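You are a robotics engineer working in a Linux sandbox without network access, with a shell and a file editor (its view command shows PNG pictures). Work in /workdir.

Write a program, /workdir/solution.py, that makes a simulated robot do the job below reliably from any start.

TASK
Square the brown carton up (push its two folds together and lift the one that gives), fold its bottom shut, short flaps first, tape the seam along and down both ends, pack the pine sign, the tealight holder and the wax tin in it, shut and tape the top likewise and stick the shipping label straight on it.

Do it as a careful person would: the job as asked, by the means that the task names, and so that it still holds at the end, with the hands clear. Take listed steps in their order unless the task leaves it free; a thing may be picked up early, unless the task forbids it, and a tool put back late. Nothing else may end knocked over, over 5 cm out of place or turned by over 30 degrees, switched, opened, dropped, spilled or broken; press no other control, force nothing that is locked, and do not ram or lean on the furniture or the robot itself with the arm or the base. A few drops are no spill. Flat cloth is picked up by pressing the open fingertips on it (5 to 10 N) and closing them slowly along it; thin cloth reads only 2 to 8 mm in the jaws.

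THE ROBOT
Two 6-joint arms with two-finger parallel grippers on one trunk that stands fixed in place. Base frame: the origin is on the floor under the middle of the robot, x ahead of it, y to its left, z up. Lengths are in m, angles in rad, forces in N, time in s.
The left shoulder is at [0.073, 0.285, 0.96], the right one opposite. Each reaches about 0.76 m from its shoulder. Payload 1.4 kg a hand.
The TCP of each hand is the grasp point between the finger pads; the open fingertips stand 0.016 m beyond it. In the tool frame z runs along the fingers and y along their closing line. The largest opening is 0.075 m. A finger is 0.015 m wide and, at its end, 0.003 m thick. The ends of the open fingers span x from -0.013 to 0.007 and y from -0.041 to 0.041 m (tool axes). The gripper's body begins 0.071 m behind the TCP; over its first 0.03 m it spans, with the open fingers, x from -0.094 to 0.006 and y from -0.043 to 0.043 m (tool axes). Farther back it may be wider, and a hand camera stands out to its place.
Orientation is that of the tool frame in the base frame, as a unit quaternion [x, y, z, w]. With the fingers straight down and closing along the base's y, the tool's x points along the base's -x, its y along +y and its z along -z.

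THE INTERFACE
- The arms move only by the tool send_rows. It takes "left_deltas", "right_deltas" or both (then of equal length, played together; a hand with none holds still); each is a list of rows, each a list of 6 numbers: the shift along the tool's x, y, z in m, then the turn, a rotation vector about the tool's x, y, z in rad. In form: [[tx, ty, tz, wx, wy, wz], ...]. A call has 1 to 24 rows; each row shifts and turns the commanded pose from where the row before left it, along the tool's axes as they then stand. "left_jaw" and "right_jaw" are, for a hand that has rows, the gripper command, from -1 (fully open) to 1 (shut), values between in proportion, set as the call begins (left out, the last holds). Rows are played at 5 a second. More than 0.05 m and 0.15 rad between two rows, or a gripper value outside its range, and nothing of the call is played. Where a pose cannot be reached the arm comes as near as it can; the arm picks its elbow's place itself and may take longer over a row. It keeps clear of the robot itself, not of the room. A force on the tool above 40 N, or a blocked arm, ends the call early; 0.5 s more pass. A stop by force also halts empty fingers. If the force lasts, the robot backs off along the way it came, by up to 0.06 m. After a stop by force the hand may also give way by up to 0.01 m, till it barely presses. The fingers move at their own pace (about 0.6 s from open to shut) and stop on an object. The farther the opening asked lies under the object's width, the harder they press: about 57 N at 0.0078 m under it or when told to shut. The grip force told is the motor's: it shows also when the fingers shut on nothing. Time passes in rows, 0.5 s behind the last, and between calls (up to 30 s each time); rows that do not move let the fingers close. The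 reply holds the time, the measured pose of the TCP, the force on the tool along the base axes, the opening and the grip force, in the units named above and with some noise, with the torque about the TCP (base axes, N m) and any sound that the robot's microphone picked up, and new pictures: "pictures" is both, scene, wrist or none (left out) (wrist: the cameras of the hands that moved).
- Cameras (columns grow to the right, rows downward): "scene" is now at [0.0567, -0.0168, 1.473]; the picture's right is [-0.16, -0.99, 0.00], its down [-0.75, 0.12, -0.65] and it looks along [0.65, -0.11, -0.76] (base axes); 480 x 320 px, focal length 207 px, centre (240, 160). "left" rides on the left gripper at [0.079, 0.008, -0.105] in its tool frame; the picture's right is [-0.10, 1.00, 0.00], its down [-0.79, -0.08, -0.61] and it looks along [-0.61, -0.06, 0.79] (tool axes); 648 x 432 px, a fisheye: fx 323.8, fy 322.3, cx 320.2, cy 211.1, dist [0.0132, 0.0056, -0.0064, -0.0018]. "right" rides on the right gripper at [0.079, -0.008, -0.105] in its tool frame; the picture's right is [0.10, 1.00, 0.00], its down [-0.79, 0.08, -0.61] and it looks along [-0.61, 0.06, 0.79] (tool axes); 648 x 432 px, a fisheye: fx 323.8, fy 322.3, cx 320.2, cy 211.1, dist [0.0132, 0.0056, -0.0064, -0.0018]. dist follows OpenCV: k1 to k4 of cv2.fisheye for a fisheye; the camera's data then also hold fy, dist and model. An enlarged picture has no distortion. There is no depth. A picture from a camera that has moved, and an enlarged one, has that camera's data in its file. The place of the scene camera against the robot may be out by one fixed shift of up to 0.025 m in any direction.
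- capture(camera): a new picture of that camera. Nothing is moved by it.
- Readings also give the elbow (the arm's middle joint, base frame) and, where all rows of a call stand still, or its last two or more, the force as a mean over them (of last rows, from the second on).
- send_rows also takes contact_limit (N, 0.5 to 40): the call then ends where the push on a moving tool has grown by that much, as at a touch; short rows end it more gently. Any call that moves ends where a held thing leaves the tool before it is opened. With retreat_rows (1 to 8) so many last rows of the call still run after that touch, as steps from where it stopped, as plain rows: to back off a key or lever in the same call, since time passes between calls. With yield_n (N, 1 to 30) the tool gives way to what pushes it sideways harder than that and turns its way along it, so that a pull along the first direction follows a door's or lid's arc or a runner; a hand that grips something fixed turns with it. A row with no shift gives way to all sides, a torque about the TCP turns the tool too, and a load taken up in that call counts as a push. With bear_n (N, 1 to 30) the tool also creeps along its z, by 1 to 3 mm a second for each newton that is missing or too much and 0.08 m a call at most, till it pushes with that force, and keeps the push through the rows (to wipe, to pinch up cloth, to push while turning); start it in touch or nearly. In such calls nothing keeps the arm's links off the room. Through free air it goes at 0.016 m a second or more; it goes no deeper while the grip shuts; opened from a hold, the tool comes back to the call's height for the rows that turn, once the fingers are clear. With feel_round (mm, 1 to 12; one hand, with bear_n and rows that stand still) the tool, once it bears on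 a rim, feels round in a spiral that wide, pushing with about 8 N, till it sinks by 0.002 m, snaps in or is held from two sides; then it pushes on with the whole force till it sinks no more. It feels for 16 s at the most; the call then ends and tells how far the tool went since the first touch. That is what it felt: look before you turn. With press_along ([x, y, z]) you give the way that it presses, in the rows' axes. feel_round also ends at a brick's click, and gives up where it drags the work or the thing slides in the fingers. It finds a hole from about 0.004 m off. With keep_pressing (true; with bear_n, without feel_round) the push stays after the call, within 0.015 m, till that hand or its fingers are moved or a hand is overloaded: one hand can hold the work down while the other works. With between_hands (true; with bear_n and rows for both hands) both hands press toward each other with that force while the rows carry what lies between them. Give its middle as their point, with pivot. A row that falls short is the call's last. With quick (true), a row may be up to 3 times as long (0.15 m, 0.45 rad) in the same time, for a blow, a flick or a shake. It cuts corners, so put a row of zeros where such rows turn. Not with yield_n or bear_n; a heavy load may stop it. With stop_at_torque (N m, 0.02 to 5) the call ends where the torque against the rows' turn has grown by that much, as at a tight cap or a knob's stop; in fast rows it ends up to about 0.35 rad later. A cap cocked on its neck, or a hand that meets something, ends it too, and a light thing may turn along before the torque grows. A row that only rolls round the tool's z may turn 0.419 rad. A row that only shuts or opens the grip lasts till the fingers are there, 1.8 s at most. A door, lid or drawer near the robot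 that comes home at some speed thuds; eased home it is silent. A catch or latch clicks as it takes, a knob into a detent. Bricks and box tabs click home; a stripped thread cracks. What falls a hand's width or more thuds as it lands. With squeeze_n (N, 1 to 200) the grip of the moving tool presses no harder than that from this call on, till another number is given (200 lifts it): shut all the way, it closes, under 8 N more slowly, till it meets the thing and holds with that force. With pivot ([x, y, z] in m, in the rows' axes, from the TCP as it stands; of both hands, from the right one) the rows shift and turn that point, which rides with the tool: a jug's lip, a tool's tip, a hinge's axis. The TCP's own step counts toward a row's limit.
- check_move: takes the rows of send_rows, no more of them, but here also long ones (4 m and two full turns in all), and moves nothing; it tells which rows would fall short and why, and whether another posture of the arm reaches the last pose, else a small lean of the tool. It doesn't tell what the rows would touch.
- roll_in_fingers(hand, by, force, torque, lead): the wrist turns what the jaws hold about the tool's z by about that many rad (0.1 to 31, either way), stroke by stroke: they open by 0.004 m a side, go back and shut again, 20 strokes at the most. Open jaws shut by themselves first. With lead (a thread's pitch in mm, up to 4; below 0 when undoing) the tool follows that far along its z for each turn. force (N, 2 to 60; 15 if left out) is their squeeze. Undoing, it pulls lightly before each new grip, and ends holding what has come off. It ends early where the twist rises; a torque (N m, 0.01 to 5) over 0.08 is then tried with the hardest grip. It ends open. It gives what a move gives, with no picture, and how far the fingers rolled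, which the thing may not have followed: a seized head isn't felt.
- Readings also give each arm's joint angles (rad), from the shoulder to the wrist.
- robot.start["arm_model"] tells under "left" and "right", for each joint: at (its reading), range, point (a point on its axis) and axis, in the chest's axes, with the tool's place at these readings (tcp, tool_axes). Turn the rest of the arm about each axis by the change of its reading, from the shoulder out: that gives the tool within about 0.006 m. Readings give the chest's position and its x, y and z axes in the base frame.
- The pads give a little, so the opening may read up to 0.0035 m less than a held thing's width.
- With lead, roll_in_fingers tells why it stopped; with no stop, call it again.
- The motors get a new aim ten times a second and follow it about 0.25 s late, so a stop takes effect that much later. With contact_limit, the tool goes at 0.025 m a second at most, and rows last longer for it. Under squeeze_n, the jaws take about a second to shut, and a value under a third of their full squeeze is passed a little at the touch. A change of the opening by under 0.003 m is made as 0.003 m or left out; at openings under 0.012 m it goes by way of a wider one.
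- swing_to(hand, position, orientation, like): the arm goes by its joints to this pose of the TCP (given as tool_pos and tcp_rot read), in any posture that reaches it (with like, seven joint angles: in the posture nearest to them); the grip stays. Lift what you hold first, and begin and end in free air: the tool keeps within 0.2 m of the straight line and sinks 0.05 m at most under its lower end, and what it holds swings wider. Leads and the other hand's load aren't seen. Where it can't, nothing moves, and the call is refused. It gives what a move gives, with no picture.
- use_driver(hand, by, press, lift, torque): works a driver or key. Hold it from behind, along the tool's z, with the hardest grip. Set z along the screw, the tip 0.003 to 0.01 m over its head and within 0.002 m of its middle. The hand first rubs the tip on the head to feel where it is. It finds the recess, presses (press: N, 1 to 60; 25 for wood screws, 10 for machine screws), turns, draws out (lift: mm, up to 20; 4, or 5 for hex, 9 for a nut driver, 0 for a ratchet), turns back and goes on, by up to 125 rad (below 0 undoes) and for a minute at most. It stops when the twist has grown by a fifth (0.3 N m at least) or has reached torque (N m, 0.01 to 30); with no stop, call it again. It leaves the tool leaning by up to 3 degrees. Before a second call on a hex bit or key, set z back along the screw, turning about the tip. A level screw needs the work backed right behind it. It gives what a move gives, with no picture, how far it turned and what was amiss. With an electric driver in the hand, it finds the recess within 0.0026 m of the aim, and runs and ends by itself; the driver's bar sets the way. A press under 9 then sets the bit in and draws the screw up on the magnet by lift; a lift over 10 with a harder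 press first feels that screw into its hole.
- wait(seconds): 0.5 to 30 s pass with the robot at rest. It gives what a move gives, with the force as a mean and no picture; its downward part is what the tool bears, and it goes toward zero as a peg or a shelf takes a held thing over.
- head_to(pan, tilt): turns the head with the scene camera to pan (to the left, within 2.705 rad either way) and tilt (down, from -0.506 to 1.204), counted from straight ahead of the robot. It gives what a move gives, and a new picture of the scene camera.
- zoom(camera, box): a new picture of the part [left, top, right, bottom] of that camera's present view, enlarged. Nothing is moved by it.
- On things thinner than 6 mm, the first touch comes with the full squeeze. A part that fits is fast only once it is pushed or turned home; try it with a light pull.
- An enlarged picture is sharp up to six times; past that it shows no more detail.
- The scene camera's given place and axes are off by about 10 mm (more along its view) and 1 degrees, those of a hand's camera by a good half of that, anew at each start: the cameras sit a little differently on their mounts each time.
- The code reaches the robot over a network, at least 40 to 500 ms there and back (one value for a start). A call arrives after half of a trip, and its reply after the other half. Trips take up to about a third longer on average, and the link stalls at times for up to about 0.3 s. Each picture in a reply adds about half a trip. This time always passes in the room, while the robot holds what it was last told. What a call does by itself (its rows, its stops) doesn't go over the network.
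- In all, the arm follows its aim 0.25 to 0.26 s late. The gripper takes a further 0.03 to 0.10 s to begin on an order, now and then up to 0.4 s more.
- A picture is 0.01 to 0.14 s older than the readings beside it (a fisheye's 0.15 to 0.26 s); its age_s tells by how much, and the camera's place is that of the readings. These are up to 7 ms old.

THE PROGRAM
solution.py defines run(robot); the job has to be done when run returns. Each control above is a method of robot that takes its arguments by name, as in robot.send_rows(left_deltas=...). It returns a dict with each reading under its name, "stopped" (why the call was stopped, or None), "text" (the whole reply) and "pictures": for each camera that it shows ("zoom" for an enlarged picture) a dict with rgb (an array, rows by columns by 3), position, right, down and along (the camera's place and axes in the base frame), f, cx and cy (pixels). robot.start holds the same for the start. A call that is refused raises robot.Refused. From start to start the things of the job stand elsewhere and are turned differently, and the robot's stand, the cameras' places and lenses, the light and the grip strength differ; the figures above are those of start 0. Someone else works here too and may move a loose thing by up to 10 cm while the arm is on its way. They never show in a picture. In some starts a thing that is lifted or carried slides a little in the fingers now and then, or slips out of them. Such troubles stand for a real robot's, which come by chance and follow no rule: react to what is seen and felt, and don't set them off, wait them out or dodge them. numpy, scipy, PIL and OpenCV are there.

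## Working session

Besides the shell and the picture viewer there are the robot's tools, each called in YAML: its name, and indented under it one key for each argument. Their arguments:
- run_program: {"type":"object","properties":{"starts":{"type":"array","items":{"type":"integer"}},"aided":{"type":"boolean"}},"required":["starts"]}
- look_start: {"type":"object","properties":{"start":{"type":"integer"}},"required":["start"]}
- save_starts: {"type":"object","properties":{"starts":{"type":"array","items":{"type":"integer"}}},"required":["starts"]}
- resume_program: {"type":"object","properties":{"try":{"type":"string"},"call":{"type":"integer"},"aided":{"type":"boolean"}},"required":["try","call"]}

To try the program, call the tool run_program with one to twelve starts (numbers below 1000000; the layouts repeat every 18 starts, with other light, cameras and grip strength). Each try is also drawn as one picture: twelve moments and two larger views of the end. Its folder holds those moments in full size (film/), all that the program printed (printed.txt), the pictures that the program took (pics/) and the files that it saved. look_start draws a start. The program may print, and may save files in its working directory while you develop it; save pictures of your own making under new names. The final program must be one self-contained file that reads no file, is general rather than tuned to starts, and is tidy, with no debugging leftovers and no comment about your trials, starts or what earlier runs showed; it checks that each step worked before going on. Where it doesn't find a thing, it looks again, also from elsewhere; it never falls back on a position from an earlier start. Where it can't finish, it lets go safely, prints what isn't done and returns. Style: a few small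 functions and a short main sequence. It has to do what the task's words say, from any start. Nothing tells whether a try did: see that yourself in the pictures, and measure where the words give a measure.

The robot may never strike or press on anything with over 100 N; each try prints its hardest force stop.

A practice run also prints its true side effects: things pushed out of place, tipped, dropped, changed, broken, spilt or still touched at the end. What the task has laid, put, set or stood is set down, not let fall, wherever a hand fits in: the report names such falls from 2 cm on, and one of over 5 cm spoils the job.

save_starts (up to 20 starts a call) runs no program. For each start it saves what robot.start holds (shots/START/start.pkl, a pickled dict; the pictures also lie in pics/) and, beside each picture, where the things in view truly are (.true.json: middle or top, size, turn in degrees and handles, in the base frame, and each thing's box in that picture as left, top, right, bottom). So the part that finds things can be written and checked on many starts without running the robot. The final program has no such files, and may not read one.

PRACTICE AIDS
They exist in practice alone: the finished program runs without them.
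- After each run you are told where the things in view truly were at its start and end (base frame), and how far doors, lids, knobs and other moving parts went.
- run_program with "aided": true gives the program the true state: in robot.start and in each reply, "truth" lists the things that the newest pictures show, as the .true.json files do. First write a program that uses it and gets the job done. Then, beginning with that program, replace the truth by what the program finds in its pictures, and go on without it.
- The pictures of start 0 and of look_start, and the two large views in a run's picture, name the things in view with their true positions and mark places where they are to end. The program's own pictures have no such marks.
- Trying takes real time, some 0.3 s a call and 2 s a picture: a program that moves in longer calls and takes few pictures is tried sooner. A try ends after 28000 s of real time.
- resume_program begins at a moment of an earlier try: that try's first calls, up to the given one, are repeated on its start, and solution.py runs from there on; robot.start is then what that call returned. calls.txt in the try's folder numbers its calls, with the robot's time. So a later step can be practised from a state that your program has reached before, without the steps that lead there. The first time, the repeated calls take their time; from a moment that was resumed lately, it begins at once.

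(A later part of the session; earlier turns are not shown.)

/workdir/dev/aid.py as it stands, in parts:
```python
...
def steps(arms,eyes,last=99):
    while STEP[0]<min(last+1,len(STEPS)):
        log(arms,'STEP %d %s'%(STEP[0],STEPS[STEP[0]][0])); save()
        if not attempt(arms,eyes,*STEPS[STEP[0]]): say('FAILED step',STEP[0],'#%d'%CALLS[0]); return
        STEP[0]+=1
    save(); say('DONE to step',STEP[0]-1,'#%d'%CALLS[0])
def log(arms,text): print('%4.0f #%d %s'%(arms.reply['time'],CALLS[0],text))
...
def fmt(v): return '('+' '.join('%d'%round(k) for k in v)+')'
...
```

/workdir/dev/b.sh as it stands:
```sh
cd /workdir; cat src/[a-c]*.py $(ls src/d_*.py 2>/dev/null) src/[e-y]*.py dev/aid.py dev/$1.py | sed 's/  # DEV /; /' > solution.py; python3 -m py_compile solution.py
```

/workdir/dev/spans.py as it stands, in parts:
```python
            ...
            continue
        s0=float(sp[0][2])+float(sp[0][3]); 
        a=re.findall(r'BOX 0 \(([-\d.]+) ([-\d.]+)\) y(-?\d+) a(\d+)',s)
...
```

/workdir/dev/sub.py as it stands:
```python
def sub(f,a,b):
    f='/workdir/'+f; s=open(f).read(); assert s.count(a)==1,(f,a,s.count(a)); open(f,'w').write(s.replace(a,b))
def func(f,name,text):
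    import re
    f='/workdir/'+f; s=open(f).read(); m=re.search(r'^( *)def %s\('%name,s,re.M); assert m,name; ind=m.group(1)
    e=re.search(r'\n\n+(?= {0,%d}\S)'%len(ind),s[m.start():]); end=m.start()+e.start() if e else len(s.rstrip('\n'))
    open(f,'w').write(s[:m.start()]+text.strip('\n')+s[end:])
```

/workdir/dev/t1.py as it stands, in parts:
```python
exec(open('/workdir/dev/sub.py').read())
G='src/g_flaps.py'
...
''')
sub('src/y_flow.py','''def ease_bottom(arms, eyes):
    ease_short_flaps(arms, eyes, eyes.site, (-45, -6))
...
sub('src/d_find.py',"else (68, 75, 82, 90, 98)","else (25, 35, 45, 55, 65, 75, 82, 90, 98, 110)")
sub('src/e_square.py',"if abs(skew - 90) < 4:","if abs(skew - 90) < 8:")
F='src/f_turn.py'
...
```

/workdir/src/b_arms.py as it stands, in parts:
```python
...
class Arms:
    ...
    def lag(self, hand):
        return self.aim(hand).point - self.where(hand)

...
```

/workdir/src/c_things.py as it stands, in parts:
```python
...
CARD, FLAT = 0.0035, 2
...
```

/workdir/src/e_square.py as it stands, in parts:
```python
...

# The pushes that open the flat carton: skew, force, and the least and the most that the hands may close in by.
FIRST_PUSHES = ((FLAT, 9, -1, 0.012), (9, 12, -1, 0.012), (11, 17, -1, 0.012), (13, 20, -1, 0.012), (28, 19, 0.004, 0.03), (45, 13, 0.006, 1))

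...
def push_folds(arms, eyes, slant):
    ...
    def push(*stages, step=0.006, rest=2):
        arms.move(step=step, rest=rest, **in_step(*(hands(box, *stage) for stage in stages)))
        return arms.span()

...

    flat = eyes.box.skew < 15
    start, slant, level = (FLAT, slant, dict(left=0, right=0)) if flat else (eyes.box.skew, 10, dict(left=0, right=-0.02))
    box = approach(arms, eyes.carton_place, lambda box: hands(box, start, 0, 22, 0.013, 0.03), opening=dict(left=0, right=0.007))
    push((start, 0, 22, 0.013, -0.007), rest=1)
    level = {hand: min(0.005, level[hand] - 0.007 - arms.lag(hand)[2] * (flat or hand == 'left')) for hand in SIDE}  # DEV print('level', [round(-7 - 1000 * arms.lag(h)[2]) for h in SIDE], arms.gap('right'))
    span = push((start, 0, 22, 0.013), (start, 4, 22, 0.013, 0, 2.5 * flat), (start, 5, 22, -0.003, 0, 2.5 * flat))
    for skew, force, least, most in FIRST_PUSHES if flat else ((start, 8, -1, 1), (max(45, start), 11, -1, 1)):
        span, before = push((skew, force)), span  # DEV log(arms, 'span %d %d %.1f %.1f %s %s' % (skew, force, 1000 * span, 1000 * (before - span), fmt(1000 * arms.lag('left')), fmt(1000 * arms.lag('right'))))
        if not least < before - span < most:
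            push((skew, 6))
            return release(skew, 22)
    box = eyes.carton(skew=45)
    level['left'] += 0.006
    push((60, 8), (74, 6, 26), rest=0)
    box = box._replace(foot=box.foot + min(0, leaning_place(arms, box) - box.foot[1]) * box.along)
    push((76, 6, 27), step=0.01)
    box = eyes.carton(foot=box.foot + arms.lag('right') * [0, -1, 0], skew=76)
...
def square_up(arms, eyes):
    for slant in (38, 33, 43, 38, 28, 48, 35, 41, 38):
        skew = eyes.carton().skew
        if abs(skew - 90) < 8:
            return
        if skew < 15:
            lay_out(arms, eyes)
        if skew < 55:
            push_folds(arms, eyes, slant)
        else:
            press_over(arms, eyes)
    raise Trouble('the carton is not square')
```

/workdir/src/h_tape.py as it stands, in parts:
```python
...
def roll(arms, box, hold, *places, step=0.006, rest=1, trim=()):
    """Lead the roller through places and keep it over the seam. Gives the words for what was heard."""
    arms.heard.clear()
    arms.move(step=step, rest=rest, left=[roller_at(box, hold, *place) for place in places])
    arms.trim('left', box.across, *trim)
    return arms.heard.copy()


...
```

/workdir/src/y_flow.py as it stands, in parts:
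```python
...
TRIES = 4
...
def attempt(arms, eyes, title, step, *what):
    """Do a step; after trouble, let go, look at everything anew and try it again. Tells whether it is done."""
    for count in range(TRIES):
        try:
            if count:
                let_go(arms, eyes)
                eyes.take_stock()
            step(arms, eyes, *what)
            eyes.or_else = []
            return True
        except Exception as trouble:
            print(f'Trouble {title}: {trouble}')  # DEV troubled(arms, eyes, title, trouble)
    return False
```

```bash
cd /workdir && grep -n "class Eyes" -A16 src/d_*.py | head -40; python3 - <<'P'
exec(open('/workdir/dev/sub.py').read())
sub('src/e_square.py',"""# The pushes that open the flat carton: skew, force, and the least and the most that the hands may close in by.
FIRST_PUSHES = ((FLAT, 9, -1, 0.012), (9, 12, -1, 0.012), (11, 17, -1, 0.012), (13, 20, -1, 0.012), (28, 19, 0.004, 0.03), (45, 13, 0.006, 1))""",
"""# The pushes that open the flat carton: skew, force, and the least and the most that the hands may have closed in by after it.
FIRST_PUSHES = ((FLAT, 9, -1, 0.012), (9, 12, -1, 0.017), (11, 17, -1, 0.022), (13, 20, -1, 0.026), (28, 19, 0.0115, 0.045), (45, 13, 0.022, 1))
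SLANTS = (38, 33, 43, 38, 28, 48, 35, 41, 38)""")
sub('src/e_square.py',"""        span, before = push((skew, force)), span  # DEV log(arms, 'span %d %d %.1f %.1f %s %s' % (skew, force, 1000 * span, 1000 * (before - span), fmt(1000 * arms.lag('left')), fmt(1000 * arms.lag('right'))))
        if not least < before - span < most:""",
"""        closed = span - push((skew, force))  # DEV log(arms, 'span %d %d %.1f %.1f %s %s' % (skew, force, 1000 * (span - closed), 1000 * closed, fmt(1000 * arms.lag('left')), fmt(1000 * arms.lag('right'))))
        if not least < closed < most:""")
sub('src/e_square.py',"for slant in (38, 33, 43, 38, 28, 48, 35, 41, 38):","for slant in np.roll(SLANTS, -eyes.retries):")
sub('src/y_flow.py',"""    for count in range(TRIES):
        try:
            if count:""","""    for eyes.retries in range(TRIES):
        try:
            if eyes.retries:""")
P
sed -n 1,200p src/d_head.py
```

```text
src/d_head.py:1:class Eyes:
src/d_head.py-2-    """The head camera, and what is known of the things on the table."""
src/d_head.py-3-
src/d_head.py-4-    def __init__(self, robot, arms):
src/d_head.py-5-        self.robot, self.arms, self.things = robot, arms, arms.things
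src/d_head.py-6-        self.mount, self.whole, self.site, self.fed_label, self.label_side = np.zeros(6), None, None, None, None
src/d_head.py-7-        self.box, self.or_else, self.lying_gun, self.gun_places = Carton(on_table([0.4, 0]), 0, LYING, FLAT), [], None, {}
src/d_head.py-8-
src/d_head.py-9-    def hidden(self, with_load=True):
src/d_head.py-10-        return np.vstack([self.arms.body(hand)[:None if with_load else BODY_BALLS] for hand in SIDE])
src/d_head.py-11-
src/d_head.py-12-    def overview(self):
src/d_head.py-13-        self.whole = View(self.robot.head_to(pan=0, tilt=1.0)['pictures']['scene'], self.mount, None, self.hidden())
src/d_head.py-14-        return self.whole
src/d_head.py-15-
src/d_head.py-16-    def look(self, point, size, with_load=True):
src/d_head.py-17-        """An enlarged picture that reaches size up and down from a point."""
class Eyes:
    """The head camera, and what is known of the things on the table."""

    def __init__(self, robot, arms):
        self.robot, self.arms, self.things = robot, arms, arms.things
        self.mount, self.whole, self.site, self.fed_label, self.label_side = np.zeros(6), None, None, None, None
        self.box, self.or_else, self.lying_gun, self.gun_places = Carton(on_table([0.4, 0]), 0, LYING, FLAT), [], None, {}

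    def hidden(self, with_load=True):
        return np.vstack([self.arms.body(hand)[:None if with_load else BODY_BALLS] for hand in SIDE])

    def overview(self):
        self.whole = View(self.robot.head_to(pan=0, tilt=1.0)['pictures']['scene'], self.mount, None, self.hidden())
        return self.whole

    def look(self, point, size, with_load=True):
        """An enlarged picture that reaches size up and down from a point."""
        half = min(160, size * self.whole.focal / ((point - self.whole.eye) @ self.whole.axes[:, 2])) * np.array([1.5, 1])
        middle = np.clip(self.whole.project(point), half, [480, 320] - half)
        picture = self.robot.zoom(camera='scene', box=[int(v) for v in (*(middle - half), *(middle + half))])['pictures']['zoom']
        if burnt(picture):
            picture = unburnt(picture, self.robot.capture(camera='scene')['pictures']['scene'])
        hidden = self.hidden(with_load)
        return View(picture, self.mount, self.whole, hidden[norm(hidden[:, :3] - self.whole.eye) < norm(point - self.whole.eye) + size / 2])

    def board(self, name, size, colour, near, swing, laden=None):
        middle = self.whole.peak(colour, BOARD, 0.22, near, (0.28, 0.32))
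        view, shape = self.look(middle, 0.24), slab(size, TABLE)
        x = fit(view, laden or shape, colour, [*middle[:2], 0], 0.08, swing)
        if view.quality(shape(x), colour)[1] > 0.08:
            self.things[name] = standing(x, size, TABLE)
        expect(name in self.things, f'the {name} is not found')
        return view, shape, x

    def take_stock(self):
        """Find everything anew; gives the sights that the camera can be checked by."""
        self.overview()
        sights = [self.board('black board', BLACK_BOARD, 'black', (0.5, 0.38), 30, board_and_feeder),
                  self.board('red board', RED_BOARD, 'maroon', (0.45, -0.4), 90),
                  self.find_carton(self.whole.peak('card', TABLE + 0.03, 0.25, (0.42, 0), (0.25, 0.4)))]
        middle, self.things['feeder'] = self.box.middle, feeder(self.things['black board'], 0.03)
        self.things['leaflet'] = leaflet(fit(self.whole, leaflet_shape, 'grey', [middle[0] + 0.2, middle[1], 0], 0.13, 5))
        self.gun()
        return sights

    def survey(self):
        """Find the things, and how the camera sits: by the things' sizes and by the robot's own plate."""
        self.mount[0] -= plate_offset(self.overview())
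        self.mount = calibrate(self.take_stock() + [(self.whole, plate_shape, ZERO)], self.mount)
        self.take_stock()

    def gauge_arms(self):
        """The arms are not quite where they read. Find their faults from how their cameras and the head see the leaflet."""
        arms, sheet = self.arms, self.things['leaflet']
        head = self.look(sheet.middle - 0.1 * sheet.axes[:, 0], 0.2)
        sheet = leaflet(head.refine(leaflet_shape, [*(sheet.middle - sheet.axes @ [0.1, 0, 0.154])[:2], yaw_of(sheet.axes[:, 0])], [0.01, 0.01, 3]))
        head_marks, shots = marks(head.picture['rgb'], head.project, sheet), []
        for hand in SIDE:
            for pose in gauging_poses(arms, hand):
                with contextlib.suppress(Trouble):
                    arms.travel(**{hand: pose})
                    arms.reply = self.robot.wait(seconds=0.5)
                    picture = self.robot.capture(camera=hand)['pictures'][hand]
                    shots.append(hand_shot(hand, arms.angles(hand), picture, head, head_marks, sheet))
            arms.park(hand)
            expect(sum(shot.hand == hand for shot in shots) >= 7, f'the {hand} hand does not see the leaflet')
        faults, miss = arm_faults(shots, head.eye, sheet)  # DEV print('gauge', len(shots), round(miss, 2), np.degrees(faults[:, :6]).round(1).tolist(), (1000 * faults[:, 6:]).round().tolist())
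        expect(miss < 2.5, 'the arms are not gauged')
        self.mount[1] -= faults[:, 7].mean()
        faults[:, 7] -= faults[:, 7].mean()
        for hand, fault in zip(SIDE, faults):
            q = solve(hand, arms.aim(hand).tcp, arms.aim(hand).axes)[0]
            FAULTS[hand] = fault
            arms.arm[hand].aim = Pose(*chain(hand, q)[:2], ZERO, ZERO)

    def foresee(self, **changes):
        self.box = self.box._replace(**changes)
        self.things['carton'] = self.box.block()

    def shows_carton(self, view, box, plainly):
        shown, edges, colour = view.quality(solid(box.faces()), 'card')
        return shown > 0.25 and colour > 0.25 and edges > (0.16 if plainly else max(0.085, 0.04 / colour))

    def carton_place(self):
        """The carton, when only its place can have changed."""
        return self.carton(stiff=True)

    def carton(self, stiff=False, **changes):
        """The carton, looked for where it should be after the given changes, and then around there."""
        self.foresee(**changes)
        view = self.look(self.box.block().middle, 0.19)
        box = fit_carton(view, self.box, stiff=stiff)
        if np.abs(np.subtract(box.flaps, self.box.flaps)).max() > 25:
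            box = fit_carton(view, box._replace(skew=self.box.skew))
        if self.shows_carton(view, box, True):
            self.foresee(**box._asdict())
            self.or_else = []
        else:
            self.find_carton(self.box.middle, box)
        return self.box

    def find_carton(self, middle, *likely):
        """Look for the carton in a wide picture, in each of the ways that it may lie."""
        view, found = self.look(middle, 0.27), list(likely)
        for box in (self.box, *self.or_else):
            for skew in {LYING: (FLAT, 32, 54, 83), BOTTOM_UP: (90, 45)[:1 + (max(box.flaps) < 30)]}.get(box.turns, [90]):
                guess = box._replace(foot=on_table(middle), skew=skew)
                found.append(fit_carton(view, guess._replace(foot=2 * guess.foot - on_table(guess.middle)), 0.11, 40))
            found.append(fit_carton(view, box))
        box = max(found, key=lambda box: view.merit(solid(box.faces()), 'card') * (1.15 if any(box is other for other in likely) else 1))
        expect(self.shows_carton(view, box, False), 'the carton is not found')
        self.box = box
        self.foresee()
        return view, lambda x: solid(box._replace(foot=on_table(x), yaw=x[2], skew=FLAT).faces()), carton_numbers(box)[:3]

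    def good(self, name):
        """One of the goods: looked for where it was, then with the hand out of the way all over the right half of the table."""
        def on_board(point):
            return board.gap(on_table(point) + 0.005 * UP) < 0

        def sought(middle, reach, confined):
            view = self.look(middle, max(reach, 0.11) + 0.05)
            view.ground = view.outline(board.corners([0.02, 0.02, 0.035])) if confined else 1 - view.outline(self.box.corners())
            x = fit(view, good_shape(name, BOARD), colour, [*middle[:2], yaw_of(was.axes[:, 0])], reach, swing)
            foot = BOARD if on_board(x) else TABLE
            x = fit(view, good_shape(name, foot), colour, x, 0.016, min(swing, 5))
            shown, edges, coloured = view.quality(good_shape(name, foot)(x), colour)  # DEV overlay(view, '%s q%.2f %.2f %.2f' % (name, shown, edges, coloured), good_shape(name, foot)(x))
            if shown > 0.3 and edges > (0.17 if confined or reach < 0.02 else 0.24) and coloured > 0.33:
                self.things[name] = standing(x, GOODS[name], foot)
                return True
            return was is not board and norm(x[:2] - was.middle[:2]) < 0.008 and edges > 0.06 and coloured > 0.33

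        board = self.things['red board']
        was, (colour, swing) = self.things.get(name, board), COLOUR_AND_SWING[name]
        if sought(was.middle, 0.11 if on_board(was.middle) else 0.012, on_board(was.middle)):
            return self.things[name]
        for aside in (0.5, 0.12):
            self.arms.park('right', aside=aside)
            if any(sought(board.middle + y * LEFT, 0.2, confined) for y, confined in ((0, True), (0, False), (0.25, False))):
                return self.things[name]
        raise Trouble(f'the {name} is not found')

    def label(self):
        """The label on its feeder; its x points away from the robot."""
        was, shape = self.things.get('label', self.things['feeder']), slab(LABEL, LABEL_HEIGHT)
        view = self.look(was.middle, 0.15)
        x = fit(view, shape, 'white', [*view.peak('white', LABEL_HEIGHT, 0.07, was.middle, (0.11, 0.11))[:2], yaw_of(was.axes[:, 0])], 0.024, 15)
        shown, edges, coloured = view.quality(shape(x), 'white')  # DEV overlay(view, 'label q%.2f %.2f %.2f' % (shown, edges, coloured), shape(x)); print('label', x)
        expect(shown > 0.3 and edges > 0.15 and coloured > 0.5, 'the label is not found')
        self.things['label'] = standing(x, LABEL, LABEL_HEIGHT)
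        self.fed_label = self.fed_label or self.things['label']
        return self.things['label']

    def label_waits(self):
        with contextlib.suppress(Trouble):
            return self.label()

    def held_label(self, tcp, axes):
        """The middle of the hanging label's free end, and the way that it points."""
        view, edge = self.look(tcp + 0.05 * axes[:, 2], 0.11, with_load=False), tcp - 0.004 * axes[:, 2]
        x = np.array([*edge[:2], yaw_of(axes[:, 2]), edge[2], 0, -np.degrees(np.arcsin(axes[2, 2])), 20])
        x = view.search(hanging_label, x, view.paint('white'), 0.02, 10, 0.004)[0]
        x = view.refine(hanging_label, x, [0.01, 0.01, 4, 0.003, 3, 5, 10], (8, 6, 3, 2))
        shown, edges, coloured = view.quality(hanging_label(x), 'white')  # DEV overlay(view, 'held q%.2f %.2f %.2f' % (shown, edges, coloured), hanging_label(x)); print('held label', x, self.th().get('shipping label'))
        expect(edges > 0.15 and coloured > 0.4, 'the label is not seen in the hand')
        start, run = hanging_label(x)[1][-1]
        return start + run / 2, x[2]

    def stuck_label(self, place):
        """By how much the label that lies near a place on the carton is askew."""
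        view, shape = self.look(place, 0.12), slab(LABEL, place[2] - 0.002)
        x = fit(view, shape, 'white', [*place[:2], self.box.yaw + 90], 0.04, 20)  # DEV overlay(view, 'stuck q%.2f %.2f %.2f' % view.quality(shape(x), 'white'), shape(x)); print('stuck', np.round(1000 * (x[:2] - place[:2])), round(x[2] - 90 - self.box.yaw, 1), self.th().get('shipping label'))
        expect(view.quality(shape(x), 'white')[2] > 0.5, 'the label is not on the carton')
        return x[2] - 90 - self.box.yaw

    def foresee_gun(self, gun):
        self.lying_gun, self.things['gun'] = gun, gun.block()

    def gun(self):
        """The lying gun, looked for where it should be and by its red hub."""
        def shape(x):
            return gun_shape(lying_gun(x))

        board = self.things['black board'].middle
        view = self.look(board, 0.22)
        found = [fit(view, shape, 'red', [*view.peak('red', BOARD + 0.055, 0.075, board, (0.28, 0.28))[:2], 0], 0.009, 180)]
        if self.lying_gun:
            known = np.array([*self.lying_gun.hub[:2], yaw_of(self.lying_gun.axes[:, 0])])
            found += [known, fit(view, shape, 'red', known, 0.012, 5)]
        x = max(found, key=lambda x: view.merit(shape(x), 'red'))
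        expect(view.quality(shape(x), 'red')[1] > 0.14, 'the tape gun is not found')
        self.foresee_gun(lying_gun(x))
        return self.lying_gun

    def held_gun(self, guess):
        view = self.look(guess.roller + guess.axes @ [-0.1, 0.03, 0], 0.14, with_load=False)
        gun = fit_held_gun(view, guess, self.arms.where('left', ZERO))
        expect(self.arms.gap('left') > 0.012 and view.quality(gun_shape(gun), 'red')[2] > 0.25, 'the tape gun is not seen in the hand')
        return gun
```

```bash
cd /workdir && python3 - <<'P'
exec(open('/workdir/dev/sub.py').read())
sub('src/y_flow.py',"""    for eyes.retries in range(TRIES):
        try:
            if eyes.retries:""","""    for count in range(TRIES):
        eyes.retries = count
        try:
            if count:""")
sub('src/d_head.py',"self.robot, self.arms, self.things = robot, arms, arms.things","self.robot, self.arms, self.things, self.retries = robot, arms, arms.things, 0")
sub('dev/spans.py',"s0=float(sp[0][2])+float(sp[0][3]); ","s0=float(sp[0][2])+float(sp[0][3]);")
P
grep -n "class View" -A32 src/d_eyes.py; grep -n "def plate_offset" -A16 src/d_*.py;  grep -n "def calibrate" -A26 src/d_*.py; cat > dev/m2.py <<'P'
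TRACE=set(); SHOW='none'; TRIES=2
def main(arms,eyes):
    steps(arms,eyes,2)
P
sh dev/b.sh m2
```

```text
67:class View:
68-    """A picture of the head camera: where its pixels look, which colours and which edges they show."""
69-
70-    def __init__(self, picture, mount=np.zeros(6), whole=None, hidden=()):
71-        self.picture, self.focal = picture, picture['f']
72-        self.centre = np.array([picture['cx'], picture['cy']]) - 0.5
73-        self.remount(mount)
74-        logs = np.log(cv2.GaussianBlur(picture['rgb'].astype(np.float32), (0, 0), 1.0) + 4)
75-        self.tone = np.array([logs.mean(2), logs[..., 0] - logs[..., 1], logs[..., 1] - logs[..., 2]])
76-        self.wood = self.wood_tone() if whole is None else whole.wood + self.tone_against(whole)
77-        self.open, self.ground = np.ones(logs.shape[:2], np.float32), 1
78-        if whole:
79-            self.open[max(0, int(self.project(PLATE_EDGE + 0.008 * AHEAD)[1])):] = 0
80-        for ball in hidden:
81-            radius = self.focal * (ball[3] + 0.004) / max(0.1, (ball[:3] - self.eye) @ self.axes[:, 2])
82-            cv2.circle(self.open, tuple(np.clip(self.project(ball[:3]), -9999, 9999).astype(int).tolist()), int(radius), 0, -1)
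83-        down_slope, right_slope = np.gradient(self.tone * np.float32([1, 2, 1.5])[:, None, None], axis=(1, 2))
84-        xx, xy, yy = (right_slope ** 2).sum(0), (right_slope * down_slope).sum(0), (down_slope ** 2).sum(0)
85-        self.slopes = np.sqrt([np.abs(xx * float(sin(a) ** 2) - xy * float(sin(2 * a)) + yy * float(cos(a) ** 2)) for a in range(0, 180, 15)])
86-        edges = self.slopes / (self.slopes + 0.03)
87-        edges -= np.roll(edges, 6, 0)
88-        self.edges = {blur: np.array([(cv2.GaussianBlur(cv2.dilate(e, np.ones((blur, blur))), (0, 0), 0.4 * blur + 0.4) - 0.06) * self.open
89-                                      for e in edges]) for blur in (1, 5)}
90-
91-    def remount(self, mount):
92-        """mount: how the camera really sits against what it tells, as a shift and a turn."""
93-        self.eye = self.picture['position'] + mount[:3]
94-        self.axes = Rot.from_rotvec(mount[3:]).as_matrix() @ np.column_stack([self.picture[k] for k in ('right', 'down', 'along')])
95-
96-    def wood_tone(self):
97-        table = np.array(list(itertools.product(np.arange(0.36, 0.66, 0.01), np.arange(-0.75, 0.55, 0.01), [TABLE])))
98-        tones = self.tones(table)
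99-        return np.median(tones[(tones[:, 1] > 0.12) & (tones[:, 2] > 0.22)], 0)
src/d_find.py:153:def plate_offset(view):
src/d_find.py-154-    """How far ahead of its place the edge of the robot's own plate seems to lie."""
src/d_find.py-155-    offsets = np.arange(-0.05, 0.05, 0.001)
src/d_find.py-156-    grid = PLATE_EDGE + offsets[:, None, None] * AHEAD + np.linspace(0, 0.35, 30)[:, None] * LEFT
src/d_find.py-157-    return offsets[np.cumsum(view.sample(view.colour('grey'), view.project(grid)).mean(1) - 0.6).argmax()]
src/d_find.py-158-
src/d_find.py-159-
src/d_find.py-160-def calibrate(sights, mount):
src/d_find.py-161-    """The camera's mount that fits best to things of known size and height; a sight is (view, shape, (x, y, yaw))."""
src/d_find.py-162-    numbers = np.concatenate([mount / MOUNT_SPREAD, np.zeros(3 * len(sights))])
src/d_find.py-163-
src/d_find.py-164-    def shapes(numbers):
src/d_find.py-165-        for (view, shape, x), change in zip(sights, numbers[6:].reshape(-1, 3)):
src/d_find.py-166-            view.remount(numbers[:6] * MOUNT_SPREAD)
src/d_find.py-167-            yield view, shape(x + change * [0.05, 0.05, 5])
src/d_find.py-168-
src/d_find.py-169-    for reach in (6, 5, 4, 3, 2, 2):
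src/d_find.py:160:def calibrate(sights, mount):
src/d_find.py-161-    """The camera's mount that fits best to things of known size and height; a sight is (view, shape, (x, y, yaw))."""
src/d_find.py-162-    numbers = np.concatenate([mount / MOUNT_SPREAD, np.zeros(3 * len(sights))])
src/d_find.py-163-
src/d_find.py-164-    def shapes(numbers):
src/d_find.py-165-        for (view, shape, x), change in zip(sights, numbers[6:].reshape(-1, 3)):
src/d_find.py-166-            view.remount(numbers[:6] * MOUNT_SPREAD)
src/d_find.py-167-            yield view, shape(x + change * [0.05, 0.05, 5])
src/d_find.py-168-
src/d_find.py-169-    for reach in (6, 5, 4, 3, 2, 2):
src/d_find.py-170-        misses = [view.sightings(shape, reach, 0.008) for view, shape in shapes(numbers)]
src/d_find.py-171-        numbers = adjust(lambda numbers: np.concatenate([miss(shape) for miss, (_, shape) in zip(misses, shapes(numbers))]), numbers)
src/d_find.py-172-    return numbers[:6] * MOUNT_SPREAD
src/d_find.py-173-
src/d_find.py-174-
```

run_program:
  starts: [1000,117,115,119,101,154,158,160,166,169]
  aided: true

```text
start 1000: the program ran to its end; ended at 279 s after 151 calls; force stops 0; side effects: none; picture: runs/216_start1000/film.png
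truly, at the start (base frame, m): pine sign middle [0.325, -0.369, 0.764], turned 123.0 degrees; brown carton inside top [0.357, 0.189, 0.818], turned -96.0 degrees; tealight holder middle [0.402, -0.265, 0.775], turned 117.0 degrees; wax tin middle [0.452, -0.349, 0.769], turned 121.0 degrees; shipping label middle [0.493, 0.548, 0.83], turned -93.0 degrees; red work board middle [0.385, -0.334, 0.747], turned 121.0 degrees; brown carton front bottom flap middle [0.313, 0.194, 0.742], turned to 0.0 degrees (shut 90.0, open 0.0); brown carton left bottom flap middle [0.32, 0.223, 0.748], turned to 0.0 degrees (shut 90.0, open 0.0); brown carton back bottom flap middle [0.297, 0.045, 0.751], turned to 0.0 degrees (shut 90.0, open 0.0); brown carton left wall middle [0.405, 0.214, 0.748], turned to 2.0 degrees (shut 90.0, open 0.0); brown carton back wall middle [0.386, 0.035, 0.751], turned to 178.0 degrees (shut 90.0, open 0.0); brown carton right bottom flap middle [0.298, 0.014, 0.744], turned to -0.0 degrees (shut 90.0, open 0.0); brown carton right wall middle [0.383, 0.005, 0.744], turned to 2.0 degrees (shut 90.0, open 0.0); brown carton left top flap middle [0.489, 0.205, 0.748], turned to 0.0 degrees (shut 90.0, open 0.0); brown carton front top flap middle [0.49, 0.175, 0.742], turned to 0.0 degrees (shut 90.0, open 0.0); brown carton back top flap middle [0.474, 0.026, 0.751], turned to 0.0 degrees (shut 90.0, open 0.0)
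truly, at the end (base frame, m): brown carton middle [0.391, -0.024, 0.742], turned -93.0 degrees; pine sign middle [0.325, -0.369, 0.764], turned 123.0 degrees; brown carton inside top [0.346, -0.021, 0.818], turned -93.0 degrees; tealight holder middle [0.402, -0.265, 0.775], turned 117.0 degrees; wax tin middle [0.452, -0.349, 0.769], turned 121.0 degrees; shipping label middle [0.493, 0.548, 0.83], turned -93.0 degrees; brown carton back wall middle [0.391, -0.019, 0.895], turned to 88.3 degrees (shut 90.0, open 0.0); brown carton back bottom flap middle [0.302, -0.014, 0.895], turned to 0.0 degrees (shut 90.0, open 0.0); brown carton right wall middle [0.384, -0.128, 0.819], turned to 91.7 degrees (shut 90.0, open 0.0); brown carton back top flap middle [0.479, -0.024, 0.895], turned to 0.0 degrees (shut 90.0, open 0.0); brown carton right bottom flap middle [0.3, -0.123, 0.819], turned to -0.0 degrees (shut 90.0, open 0.0); brown carton left wall middle [0.397, 0.085, 0.819], turned to 91.7 degrees (shut 90.0, open 0.0); brown carton right top flap middle [0.469, -0.133, 0.819], turned to -0.0 degrees (shut 90.0, open 0.0); brown carton left top flap middle [0.482, 0.081, 0.819], turned to -0.0 degrees (shut 90.0, open 0.0); brown carton left bottom flap middle [0.312, 0.09, 0.819], turned to -0.0 degrees (shut 90.0, open 0.0); brown carton front bottom flap middle [0.302, -0.018, 0.742], turned to 0.2 degrees (shut 90.0, open 0.0)
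truly, parts that move: brown carton front bottom flap turns from 90 (shut) to 0 (open) degrees: 0 at the start, 0 to 0.2 on the way, 0.2 at the end; brown carton left bottom flap turns from 90 (shut) to 0 (open) degrees: 0 at the start, 0 to 0 on the way, -0 at the end; brown carton back bottom flap turns from 90 (shut) to 0 (open) degrees: 0 at the start, 0 to 0 on the way, 0 at the end; brown carton left wall turns from 90 (shut) to 0 (open) degrees: 2 at the start, 2 to 135 on the way, 91.7 at the end; brown carton back wall turns from 90 (shut) to 0 (open) degrees: 178 at the start, 45 to 178 on the way, 88.3 at the end; brown carton right bottom flap turns from 90 (shut) to 0 (open) degrees: -0 at the start, -0 to -0 on the way, -0 at the end; brown carton right wall turns from 90 (shut) to 0 (open) degrees: 2 at the start, 2 to 135 on the way, 91.7 at the end; brown carton left top flap turns from 90 (shut) to 0 (open) degrees: 0 at the start, 0 to 0 on the way, -0 at the end
DONE to step 2 #150

start 117: the program ran to its end; ended at 358 s after 170 calls; force stops 0; side effects: none; picture: runs/216_start117/film.png
truly, at the start (base frame, m): pine sign middle [0.41, -0.355, 0.764], turned 16.0 degrees; brown carton inside top [0.332, -0.01, 0.818], turned -88.0 degrees; tealight holder middle [0.489, -0.459, 0.775], turned 10.0 degrees; wax tin middle [0.394, -0.484, 0.769], turned 14.0 degrees; shipping label middle [0.566, 0.392, 0.83], turned -89.0 degrees; brown carton left bottom flap middle [0.29, 0.019, 0.748], turned to 0.0 degrees (shut 90.0, open 0.0); brown carton back bottom flap middle [0.293, -0.161, 0.751], turned to 0.0 degrees (shut 90.0, open 0.0); brown carton front bottom flap middle [0.288, -0.012, 0.742], turned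 to 0.0 degrees (shut 90.0, open 0.0); brown carton back wall middle [0.381, -0.158, 0.751], turned to 178.0 degrees (shut 90.0, open 0.0); brown carton left wall middle [0.375, 0.022, 0.748], turned to 2.0 degrees (shut 90.0, open 0.0); brown carton back top flap middle [0.47, -0.155, 0.751], turned to 0.0 degrees (shut 90.0, open 0.0); brown carton left top flap middle [0.46, 0.024, 0.748], turned to 0.0 degrees (shut 90.0, open 0.0); brown carton front top flap middle [0.465, -0.006, 0.742], turned to 0.0 degrees (shut 90.0, open 0.0); red work board middle [0.428, -0.423, 0.747], turned 14.0 degrees; red tape gun middle [0.496, 0.252, 0.784], turned 1.0 degrees; carton leaflet middle [0.68, -0.112, 0.873], turned -88.0 degrees
truly, at the end (base frame, m): brown carton middle [0.371, -0.133, 0.742], turned -95.0 degrees; pine sign middle [0.41, -0.355, 0.764], turned 16.0 degrees; tealight holder middle [0.489, -0.459, 0.775], turned 10.0 degrees; wax tin middle [0.394, -0.484, 0.769], turned 14.0 degrees; shipping label middle [0.566, 0.392, 0.83], turned -89.0 degrees; brown carton back wall middle [0.371, -0.128, 0.895], turned to 88.1 degrees (shut 90.0, open 0.0); brown carton right wall middle [0.361, -0.237, 0.819], turned to 91.9 degrees (shut 90.0, open 0.0); brown carton left wall middle [0.381, -0.024, 0.819], turned to 91.9 degrees (shut 90.0, open 0.0); brown carton back bottom flap middle [0.283, -0.12, 0.895], turned to 0.0 degrees (shut 90.0, open 0.0); brown carton right bottom flap middle [0.277, -0.23, 0.819], turned to 0.1 degrees (shut 90.0, open 0.0); brown carton left bottom flap middle [0.296, -0.017, 0.819], turned to 0.0 degrees (shut 90.0, open 0.0); brown carton back top flap middle [0.46, -0.136, 0.895], turned to 0.1 degrees (shut 90.0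, open 0.0); brown carton left top flap middle [0.465, -0.032, 0.819], turned to 0.0 degrees (shut 90.0, open 0.0); brown carton right top flap middle [0.446, -0.245, 0.819], turned to 0.0 degrees (shut 90.0, open 0.0); black work board middle [0.502, 0.319, 0.747], turned -89.0 degrees; brown carton front bottom flap middle [0.282, -0.125, 0.742], turned to 0.1 degrees (shut 90.0, open 0.0)
truly, parts that move: brown carton left bottom flap turns from 90 (shut) to 0 (open) degrees: 0 at the start, 0 to 0 on the way, 0 at the end; brown carton back bottom flap turns from 90 (shut) to 0 (open) degrees: 0 at the start, 0 to 0 on the way, 0 at the end; brown carton front bottom flap turns from 90 (shut) to 0 (open) degrees: 0 at the start, 0 to 0.1 on the way, 0.1 at the end; brown carton back wall turns from 90 (shut) to 0 (open) degrees: 178 at the start, 45 to 178 on the way, 88.1 at the end; brown carton left wall turns from 90 (shut) to 0 (open) degrees: 2 at the start, 2 to 135 on the way, 91.9 at the end; brown carton back top flap turns from 90 (shut) to 0 (open) degrees: 0 at the start, 0 to 0.1 on the way, 0.1 at the end; brown carton left top flap turns from 90 (shut) to 0 (open) degrees: 0 at the start, 0 to 0 on the way, 0 at the end; brown carton front top flap turns from 90 (shut) to 0 (open) degrees: 0 at the start, 0 to 0.1 on the way, 0.1 at the end
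DONE to step 2 #169

start 115: the program ran to its end; ended at 290 s after 161 calls; force stops 0; side effects: none; picture: runs/216_start115/film.png
truly, at the start (base frame, m): pine sign middle [0.495, -0.566, 0.764], turned 175.0 degrees; brown carton inside top [0.409, -0.025, 0.818], turned -86.0 degrees; tealight holder middle [0.461, -0.44, 0.775], turned 169.0 degrees; wax tin middle [0.558, -0.453, 0.769], turned 173.0 degrees; shipping label middle [0.563, 0.333, 0.83], turned -93.0 degrees; brown carton back bottom flap middle [0.375, -0.177, 0.751], turned to 0.0 degrees (shut 90.0, open 0.0); brown carton left bottom flap middle [0.367, 0.003, 0.748], turned to 0.0 degrees (shut 90.0, open 0.0); brown carton front bottom flap middle [0.365, -0.028, 0.742], turned to 0.0 degrees (shut 90.0, open 0.0); brown carton back wall middle [0.464, -0.171, 0.751], turned to 178.0 degrees (shut 90.0, open 0.0); brown carton left wall middle [0.452, 0.008, 0.748], turned to 2.0 degrees (shut 90.0, open 0.0); brown carton back top flap middle [0.553, -0.166, 0.751], turned to 0.0 degrees (shut 90.0, open 0.0); brown carton left top flap middle [0.537, 0.014, 0.748], turned to 0.0 degrees (shut 90.0, open 0.0); red tape gun middle [0.484, 0.197, 0.784], turned -3.0 degrees; brown carton front top flap middle [0.543, -0.016, 0.742], turned to 0.0 degrees (shut 90.0, open 0.0); black work board middle [0.494, 0.264, 0.747], turned -93.0 degrees; red work board middle [0.504, -0.496, 0.747], turned 173.0 degrees
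truly, at the end (base frame, m): brown carton middle [0.401, -0.137, 0.742], turned -90.0 degrees; pine sign middle [0.495, -0.566, 0.764], turned 175.0 degrees; brown carton inside top [0.357, -0.137, 0.818], turned -90.0 degrees; tealight holder middle [0.461, -0.44, 0.775], turned 169.0 degrees; wax tin middle [0.558, -0.453, 0.769], turned 173.0 degrees; shipping label middle [0.563, 0.333, 0.83], turned -93.0 degrees; brown carton back wall middle [0.401, -0.135, 0.895], turned to 89.2 degrees (shut 90.0, open 0.0); brown carton right wall middle [0.401, -0.243, 0.819], turned to 90.8 degrees (shut 90.0, open 0.0); brown carton left wall middle [0.402, -0.029, 0.819], turned to 90.8 degrees (shut 90.0, open 0.0); brown carton back bottom flap middle [0.312, -0.134, 0.895], turned to 0.0 degrees (shut 90.0, open 0.0); brown carton right bottom flap middle [0.316, -0.242, 0.819], turned to 0.0 degrees (shut 90.0, open 0.0); brown carton back top flap middle [0.49, -0.135, 0.895], turned to 0.0 degrees (shut 90.0, open 0.0); brown carton left top flap middle [0.487, -0.03, 0.819], turned to 0.0 degrees (shut 90.0, open 0.0); brown carton right top flap middle [0.486, -0.243, 0.819], turned to -0.0 degrees (shut 90.0, open 0.0); brown carton left bottom flap middle [0.317, -0.029, 0.819], turned to 0.0 degrees (shut 90.0, open 0.0); black work board middle [0.494, 0.264, 0.747], turned -93.0 degrees
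truly, parts that move: brown carton back bottom flap turns from 90 (shut) to 0 (open) degrees: 0 at the start, 0 to 0 on the way, 0 at the end; brown carton left bottom flap turns from 90 (shut) to 0 (open) degrees: 0 at the start, 0 to 0 on the way, 0 at the end; brown carton front bottom flap turns from 90 (shut) to 0 (open) degrees: 0 at the start, 0 to 0.2 on the way, 0.2 at the end; brown carton back wall turns from 90 (shut) to 0 (open) degrees: 178 at the start, 45 to 178 on the way, 89.2 at the end; brown carton left wall turns from 90 (shut) to 0 (open) degrees: 2 at the start, 2 to 135 on the way, 90.8 at the end; brown carton back top flap turns from 90 (shut) to 0 (open) degrees: 0 at the start, 0 to 0 on the way, 0 at the end; brown carton left top flap turns from 90 (shut) to 0 (open) degrees: 0 at the start, 0 to 0 on the way, 0 at the end; brown carton front top flap turns from 90 (shut) to 0 (open) degrees: 0 at the start, 0 to 0.1 on the way, 0.1 at the end
DONE to step 2 #160

start 119: the program ran to its end; ended at 342 s after 168 calls; force stops 0; side effects: none; picture: runs/216_start119/film.png
truly, at the start (base frame, m): pine sign middle [0.487, -0.344, 0.764], turned -94.0 degrees; brown carton inside top [0.356, 0.029, 0.818], turned -97.0 degrees; tealight holder middle [0.362, -0.38, 0.775], turned -100.0 degrees; wax tin middle [0.373, -0.283, 0.769], turned -96.0 degrees; shipping label middle [0.54, 0.426, 0.83], turned -86.0 degrees; brown carton left bottom flap middle [0.319, 0.064, 0.748], turned to 0.0 degrees (shut 90.0, open 0.0); brown carton back wall middle [0.382, -0.125, 0.751], turned to 178.0 degrees (shut 90.0, open 0.0); brown carton front bottom flap middle [0.312, 0.035, 0.742], turned to 0.0 degrees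 (shut 90.0, open 0.0); brown carton back bottom flap middle [0.294, -0.114, 0.751], turned to 0.0 degrees (shut 90.0, open 0.0); brown carton back top flap middle [0.47, -0.135, 0.751], turned to 0.0 degrees (shut 90.0, open 0.0); brown carton left wall middle [0.404, 0.054, 0.748], turned to 2.0 degrees (shut 90.0, open 0.0); red work board middle [0.418, -0.336, 0.747], turned -96.0 degrees; brown carton left top flap middle [0.488, 0.044, 0.748], turned to 0.0 degrees (shut 90.0, open 0.0); brown carton front top flap middle [0.488, 0.013, 0.742], turned to 0.0 degrees (shut 90.0, open 0.0); red tape gun middle [0.479, 0.281, 0.784], turned 4.0 degrees; carton leaflet middle [0.698, -0.03, 0.873], turned -90.0 degrees
truly, at the end (base frame, m): brown carton middle [0.434, -0.08, 0.742], turned -90.0 degrees; pine sign middle [0.487, -0.344, 0.764], turned -94.0 degrees; tealight holder middle [0.362, -0.38, 0.775], turned -100.0 degrees; wax tin middle [0.373, -0.283, 0.769], turned -96.0 degrees; shipping label middle [0.54, 0.426, 0.83], turned -86.0 degrees; brown carton back wall middle [0.434, -0.077, 0.895], turned to 88.7 degrees (shut 90.0, open 0.0); brown carton right wall middle [0.434, -0.185, 0.819], turned to 91.3 degrees (shut 90.0, open 0.0); brown carton back bottom flap middle [0.345, -0.077, 0.895], turned to -0.0 degrees (shut 90.0, open 0.0); brown carton back top flap middle [0.523, -0.076, 0.895], turned to 0.2 degrees (shut 90.0, open 0.0); brown carton right bottom flap middle [0.35, -0.186, 0.819], turned to 0.2 degrees (shut 90.0, open 0.0); brown carton right top flap middle [0.519, -0.184, 0.819], turned to 0.2 degrees (shut 90.0, open 0.0); brown carton left wall middle [0.433, 0.028, 0.819], turned to 91.3 degrees (shut 90.0, open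 0.0); black work board middle [0.481, 0.349, 0.747], turned -86.0 degrees; brown carton left top flap middle [0.518, 0.029, 0.819], turned to 0.1 degrees (shut 90.0, open 0.0); brown carton left bottom flap middle [0.348, 0.028, 0.819], turned to -0.0 degrees (shut 90.0, open 0.0); red tape gun middle [0.37, 0.434, 0.784], turned -70.0 degrees
truly, parts that move: brown carton left bottom flap turns from 90 (shut) to 0 (open) degrees: 0 at the start, 0 to 0 on the way, -0 at the end; brown carton back wall turns from 90 (shut) to 0 (open) degrees: 178 at the start, 45 to 178 on the way, 88.7 at the end; brown carton front bottom flap turns from 90 (shut) to 0 (open) degrees: 0 at the start, 0 to 0.4 on the way, 0.4 at the end; brown carton back bottom flap turns from 90 (shut) to 0 (open) degrees: 0 at the start, 0 to 0 on the way, -0 at the end; brown carton back top flap turns from 90 (shut) to 0 (open) degrees: 0 at the start, 0 to 0.2 on the way, 0.2 at the end; brown carton left wall turns from 90 (shut) to 0 (open) degrees: 2 at the start, 2 to 135 on the way, 91.3 at the end; brown carton left top flap turns from 90 (shut) to 0 (open) degrees: 0 at the start, 0 to 0.1 on the way, 0.1 at the end; brown carton front top flap turns from 90 (shut) to 0 (open) degrees: 0 at the start, 0 to 0.2 on the way, 0.1 at the end
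DONE to step 2 #167

start 101: the program ran to its end; ended at 321 s after 184 calls; force stops 0; side effects: none; picture: runs/216_start101/film.png
truly, at the start (base frame, m): pine sign middle [0.487, -0.344, 0.764], turned -94.0 degrees; brown carton inside top [0.356, 0.029, 0.818], turned -97.0 degrees; tealight holder middle [0.362, -0.38, 0.775], turned -100.0 degrees; wax tin middle [0.373, -0.283, 0.769], turned -96.0 degrees; shipping label middle [0.54, 0.426, 0.83], turned -86.0 degrees; brown carton left bottom flap middle [0.319, 0.064, 0.748], turned to 0.0 degrees (shut 90.0, open 0.0); brown carton front bottom flap middle [0.312, 0.035, 0.742], turned to 0.0 degrees (shut 90.0, open 0.0); brown carton back wall middle [0.382, -0.125, 0.751], turned to 178.0 degrees (shut 90.0, open 0.0); brown carton back bottom flap middle [0.294, -0.114, 0.751], turned to 0.0 degrees (shut 90.0, open 0.0); brown carton left wall middle [0.404, 0.054, 0.748], turned to 2.0 degrees (shut 90.0, open 0.0); brown carton back top flap middle [0.47, -0.135, 0.751], turned to 0.0 degrees (shut 90.0, open 0.0); red work board middle [0.418, -0.336, 0.747], turned -96.0 degrees; brown carton left top flap middle [0.488, 0.044, 0.748], turned to 0.0 degrees (shut 90.0, open 0.0); brown carton front top flap middle [0.488, 0.013, 0.742], turned to 0.0 degrees (shut 90.0, open 0.0); red tape gun middle [0.479, 0.281, 0.784], turned 4.0 degrees; carton leaflet middle [0.698, -0.03, 0.873], turned -90.0 degrees
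truly, at the end (base frame, m): brown carton middle [0.437, -0.091, 0.742], turned -91.0 degrees; pine sign middle [0.487, -0.344, 0.764], turned -94.0 degrees; tealight holder middle [0.362, -0.38, 0.775], turned -100.0 degrees; wax tin middle [0.373, -0.283, 0.769], turned -96.0 degrees; shipping label middle [0.54, 0.426, 0.83], turned -86.0 degrees; brown carton back wall middle [0.437, -0.087, 0.895], turned to 88.8 degrees (shut 90.0, open 0.0); brown carton back bottom flap middle [0.348, -0.086, 0.895], turned to 0.0 degrees (shut 90.0, open 0.0); brown carton right wall middle [0.436, -0.196, 0.819], turned to 91.2 degrees (shut 90.0, open 0.0); brown carton back top flap middle [0.525, -0.088, 0.895], turned to 0.1 degrees (shut 90.0, open 0.0); brown carton right bottom flap middle [0.351, -0.195, 0.819], turned to 0.1 degrees (shut 90.0, open 0.0); brown carton right top flap middle [0.52, -0.197, 0.819], turned to 0.0 degrees (shut 90.0, open 0.0); brown carton left wall middle [0.438, 0.018, 0.819], turned to 91.2 degrees (shut 90.0, open 0.0); black work board middle [0.481, 0.349, 0.747], turned -86.0 degrees; brown carton left top flap middle [0.523, 0.017, 0.819], turned to 0.1 degrees (shut 90.0, open 0.0); brown carton left bottom flap middle [0.353, 0.019, 0.819], turned to 0.0 degrees (shut 90.0, open 0.0); brown carton front bottom flap middle [0.348, -0.09, 0.742], turned to 0.5 degrees (shut 90.0, open 0.0)
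truly, parts that move: brown carton left bottom flap turns from 90 (shut) to 0 (open) degrees: 0 at the start, 0 to 0 on the way, 0 at the end; brown carton front bottom flap turns from 90 (shut) to 0 (open) degrees: 0 at the start, 0 to 0.5 on the way, 0.5 at the end; brown carton back wall turns from 90 (shut) to 0 (open) degrees: 178 at the start, 45 to 178 on the way, 88.8 at the end; brown carton back bottom flap turns from 90 (shut) to 0 (open) degrees: 0 at the start, 0 to 0 on the way, 0 at the end; brown carton left wall turns from 90 (shut) to 0 (open) degrees: 2 at the start, 2 to 135 on the way, 91.2 at the end; brown carton back top flap turns from 90 (shut) to 0 (open) degrees: 0 at the start, 0 to 0.1 on the way, 0.1 at the end; brown carton left top flap turns from 90 (shut) to 0 (open) degrees: 0 at the start, 0 to 0.1 on the way, 0.1 at the end; brown carton front top flap turns from 90 (shut) to 0 (open) degrees: 0 at the start, 0 to 0.1 on the way, 0.1 at the end
DONE to step 2 #183

start 154: the program ran to its end; ended at 310 s after 169 calls; force stops 0; side effects: none; picture: runs/216_start154/film.png
truly, at the start (base frame, m): pine sign middle [0.325, -0.37, 0.764], turned 123.0 degrees; brown carton inside top [0.357, 0.189, 0.818], turned -96.0 degrees; tealight holder middle [0.402, -0.265, 0.775], turned 117.0 degrees; wax tin middle [0.452, -0.349, 0.769], turned 121.0 degrees; shipping label middle [0.493, 0.548, 0.83], turned -93.0 degrees; brown carton left bottom flap middle [0.32, 0.223, 0.748], turned to 0.0 degrees (shut 90.0, open 0.0); brown carton left wall middle [0.405, 0.214, 0.748], turned to 2.0 degrees (shut 90.0, open 0.0); brown carton front bottom flap middle [0.313, 0.194, 0.742], turned to 0.0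 degrees (shut 90.0, open 0.0); brown carton back bottom flap middle [0.297, 0.044, 0.751], turned to 0.0 degrees (shut 90.0, open 0.0); brown carton left top flap middle [0.489, 0.205, 0.748], turned to 0.0 degrees (shut 90.0, open 0.0); brown carton front top flap middle [0.49, 0.175, 0.742], turned to 0.0 degrees (shut 90.0, open 0.0); brown carton back wall middle [0.386, 0.035, 0.751], turned to 178.0 degrees (shut 90.0, open 0.0); brown carton back top flap middle [0.474, 0.026, 0.751], turned to 0.0 degrees (shut 90.0, open 0.0); red tape gun middle [0.415, 0.412, 0.784], turned -3.0 degrees; carton leaflet middle [0.643, 0.097, 0.873], turned -90.0 degrees; red work board middle [0.385, -0.334, 0.747], turned 121.0 degrees
truly, at the end (base frame, m): brown carton middle [0.39, -0.029, 0.742], turned -92.0 degrees; pine sign middle [0.325, -0.37, 0.764], turned 123.0 degrees; brown carton inside top [0.345, -0.027, 0.818], turned -92.0 degrees; tealight holder middle [0.402, -0.265, 0.775], turned 117.0 degrees; wax tin middle [0.452, -0.349, 0.769], turned 121.0 degrees; shipping label middle [0.493, 0.548, 0.83], turned -93.0 degrees; brown carton back wall middle [0.39, -0.024, 0.895], turned to 88.1 degrees (shut 90.0, open 0.0); brown carton back bottom flap middle [0.301, -0.021, 0.895], turned to 0.0 degrees (shut 90.0, open 0.0); brown carton right wall middle [0.387, -0.133, 0.819], turned to 91.9 degrees (shut 90.0, open 0.0); brown carton back top flap middle [0.479, -0.026, 0.895], turned to 0.0 degrees (shut 90.0, open 0.0); brown carton right bottom flap middle [0.302, -0.13, 0.819], turned to 0.1 degrees (shut 90.0, open 0.0); brown carton right top flap middle [0.472, -0.136, 0.819], turned to -0.0 degrees (shut 90.0, open 0.0); brown carton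 left wall middle [0.393, 0.081, 0.819], turned to 91.9 degrees (shut 90.0, open 0.0); brown carton left top flap middle [0.478, 0.078, 0.819], turned to 0.0 degrees (shut 90.0, open 0.0); brown carton left bottom flap middle [0.309, 0.083, 0.819], turned to -0.0 degrees (shut 90.0, open 0.0); red tape gun middle [0.345, 0.495, 0.784], turned -61.0 degrees
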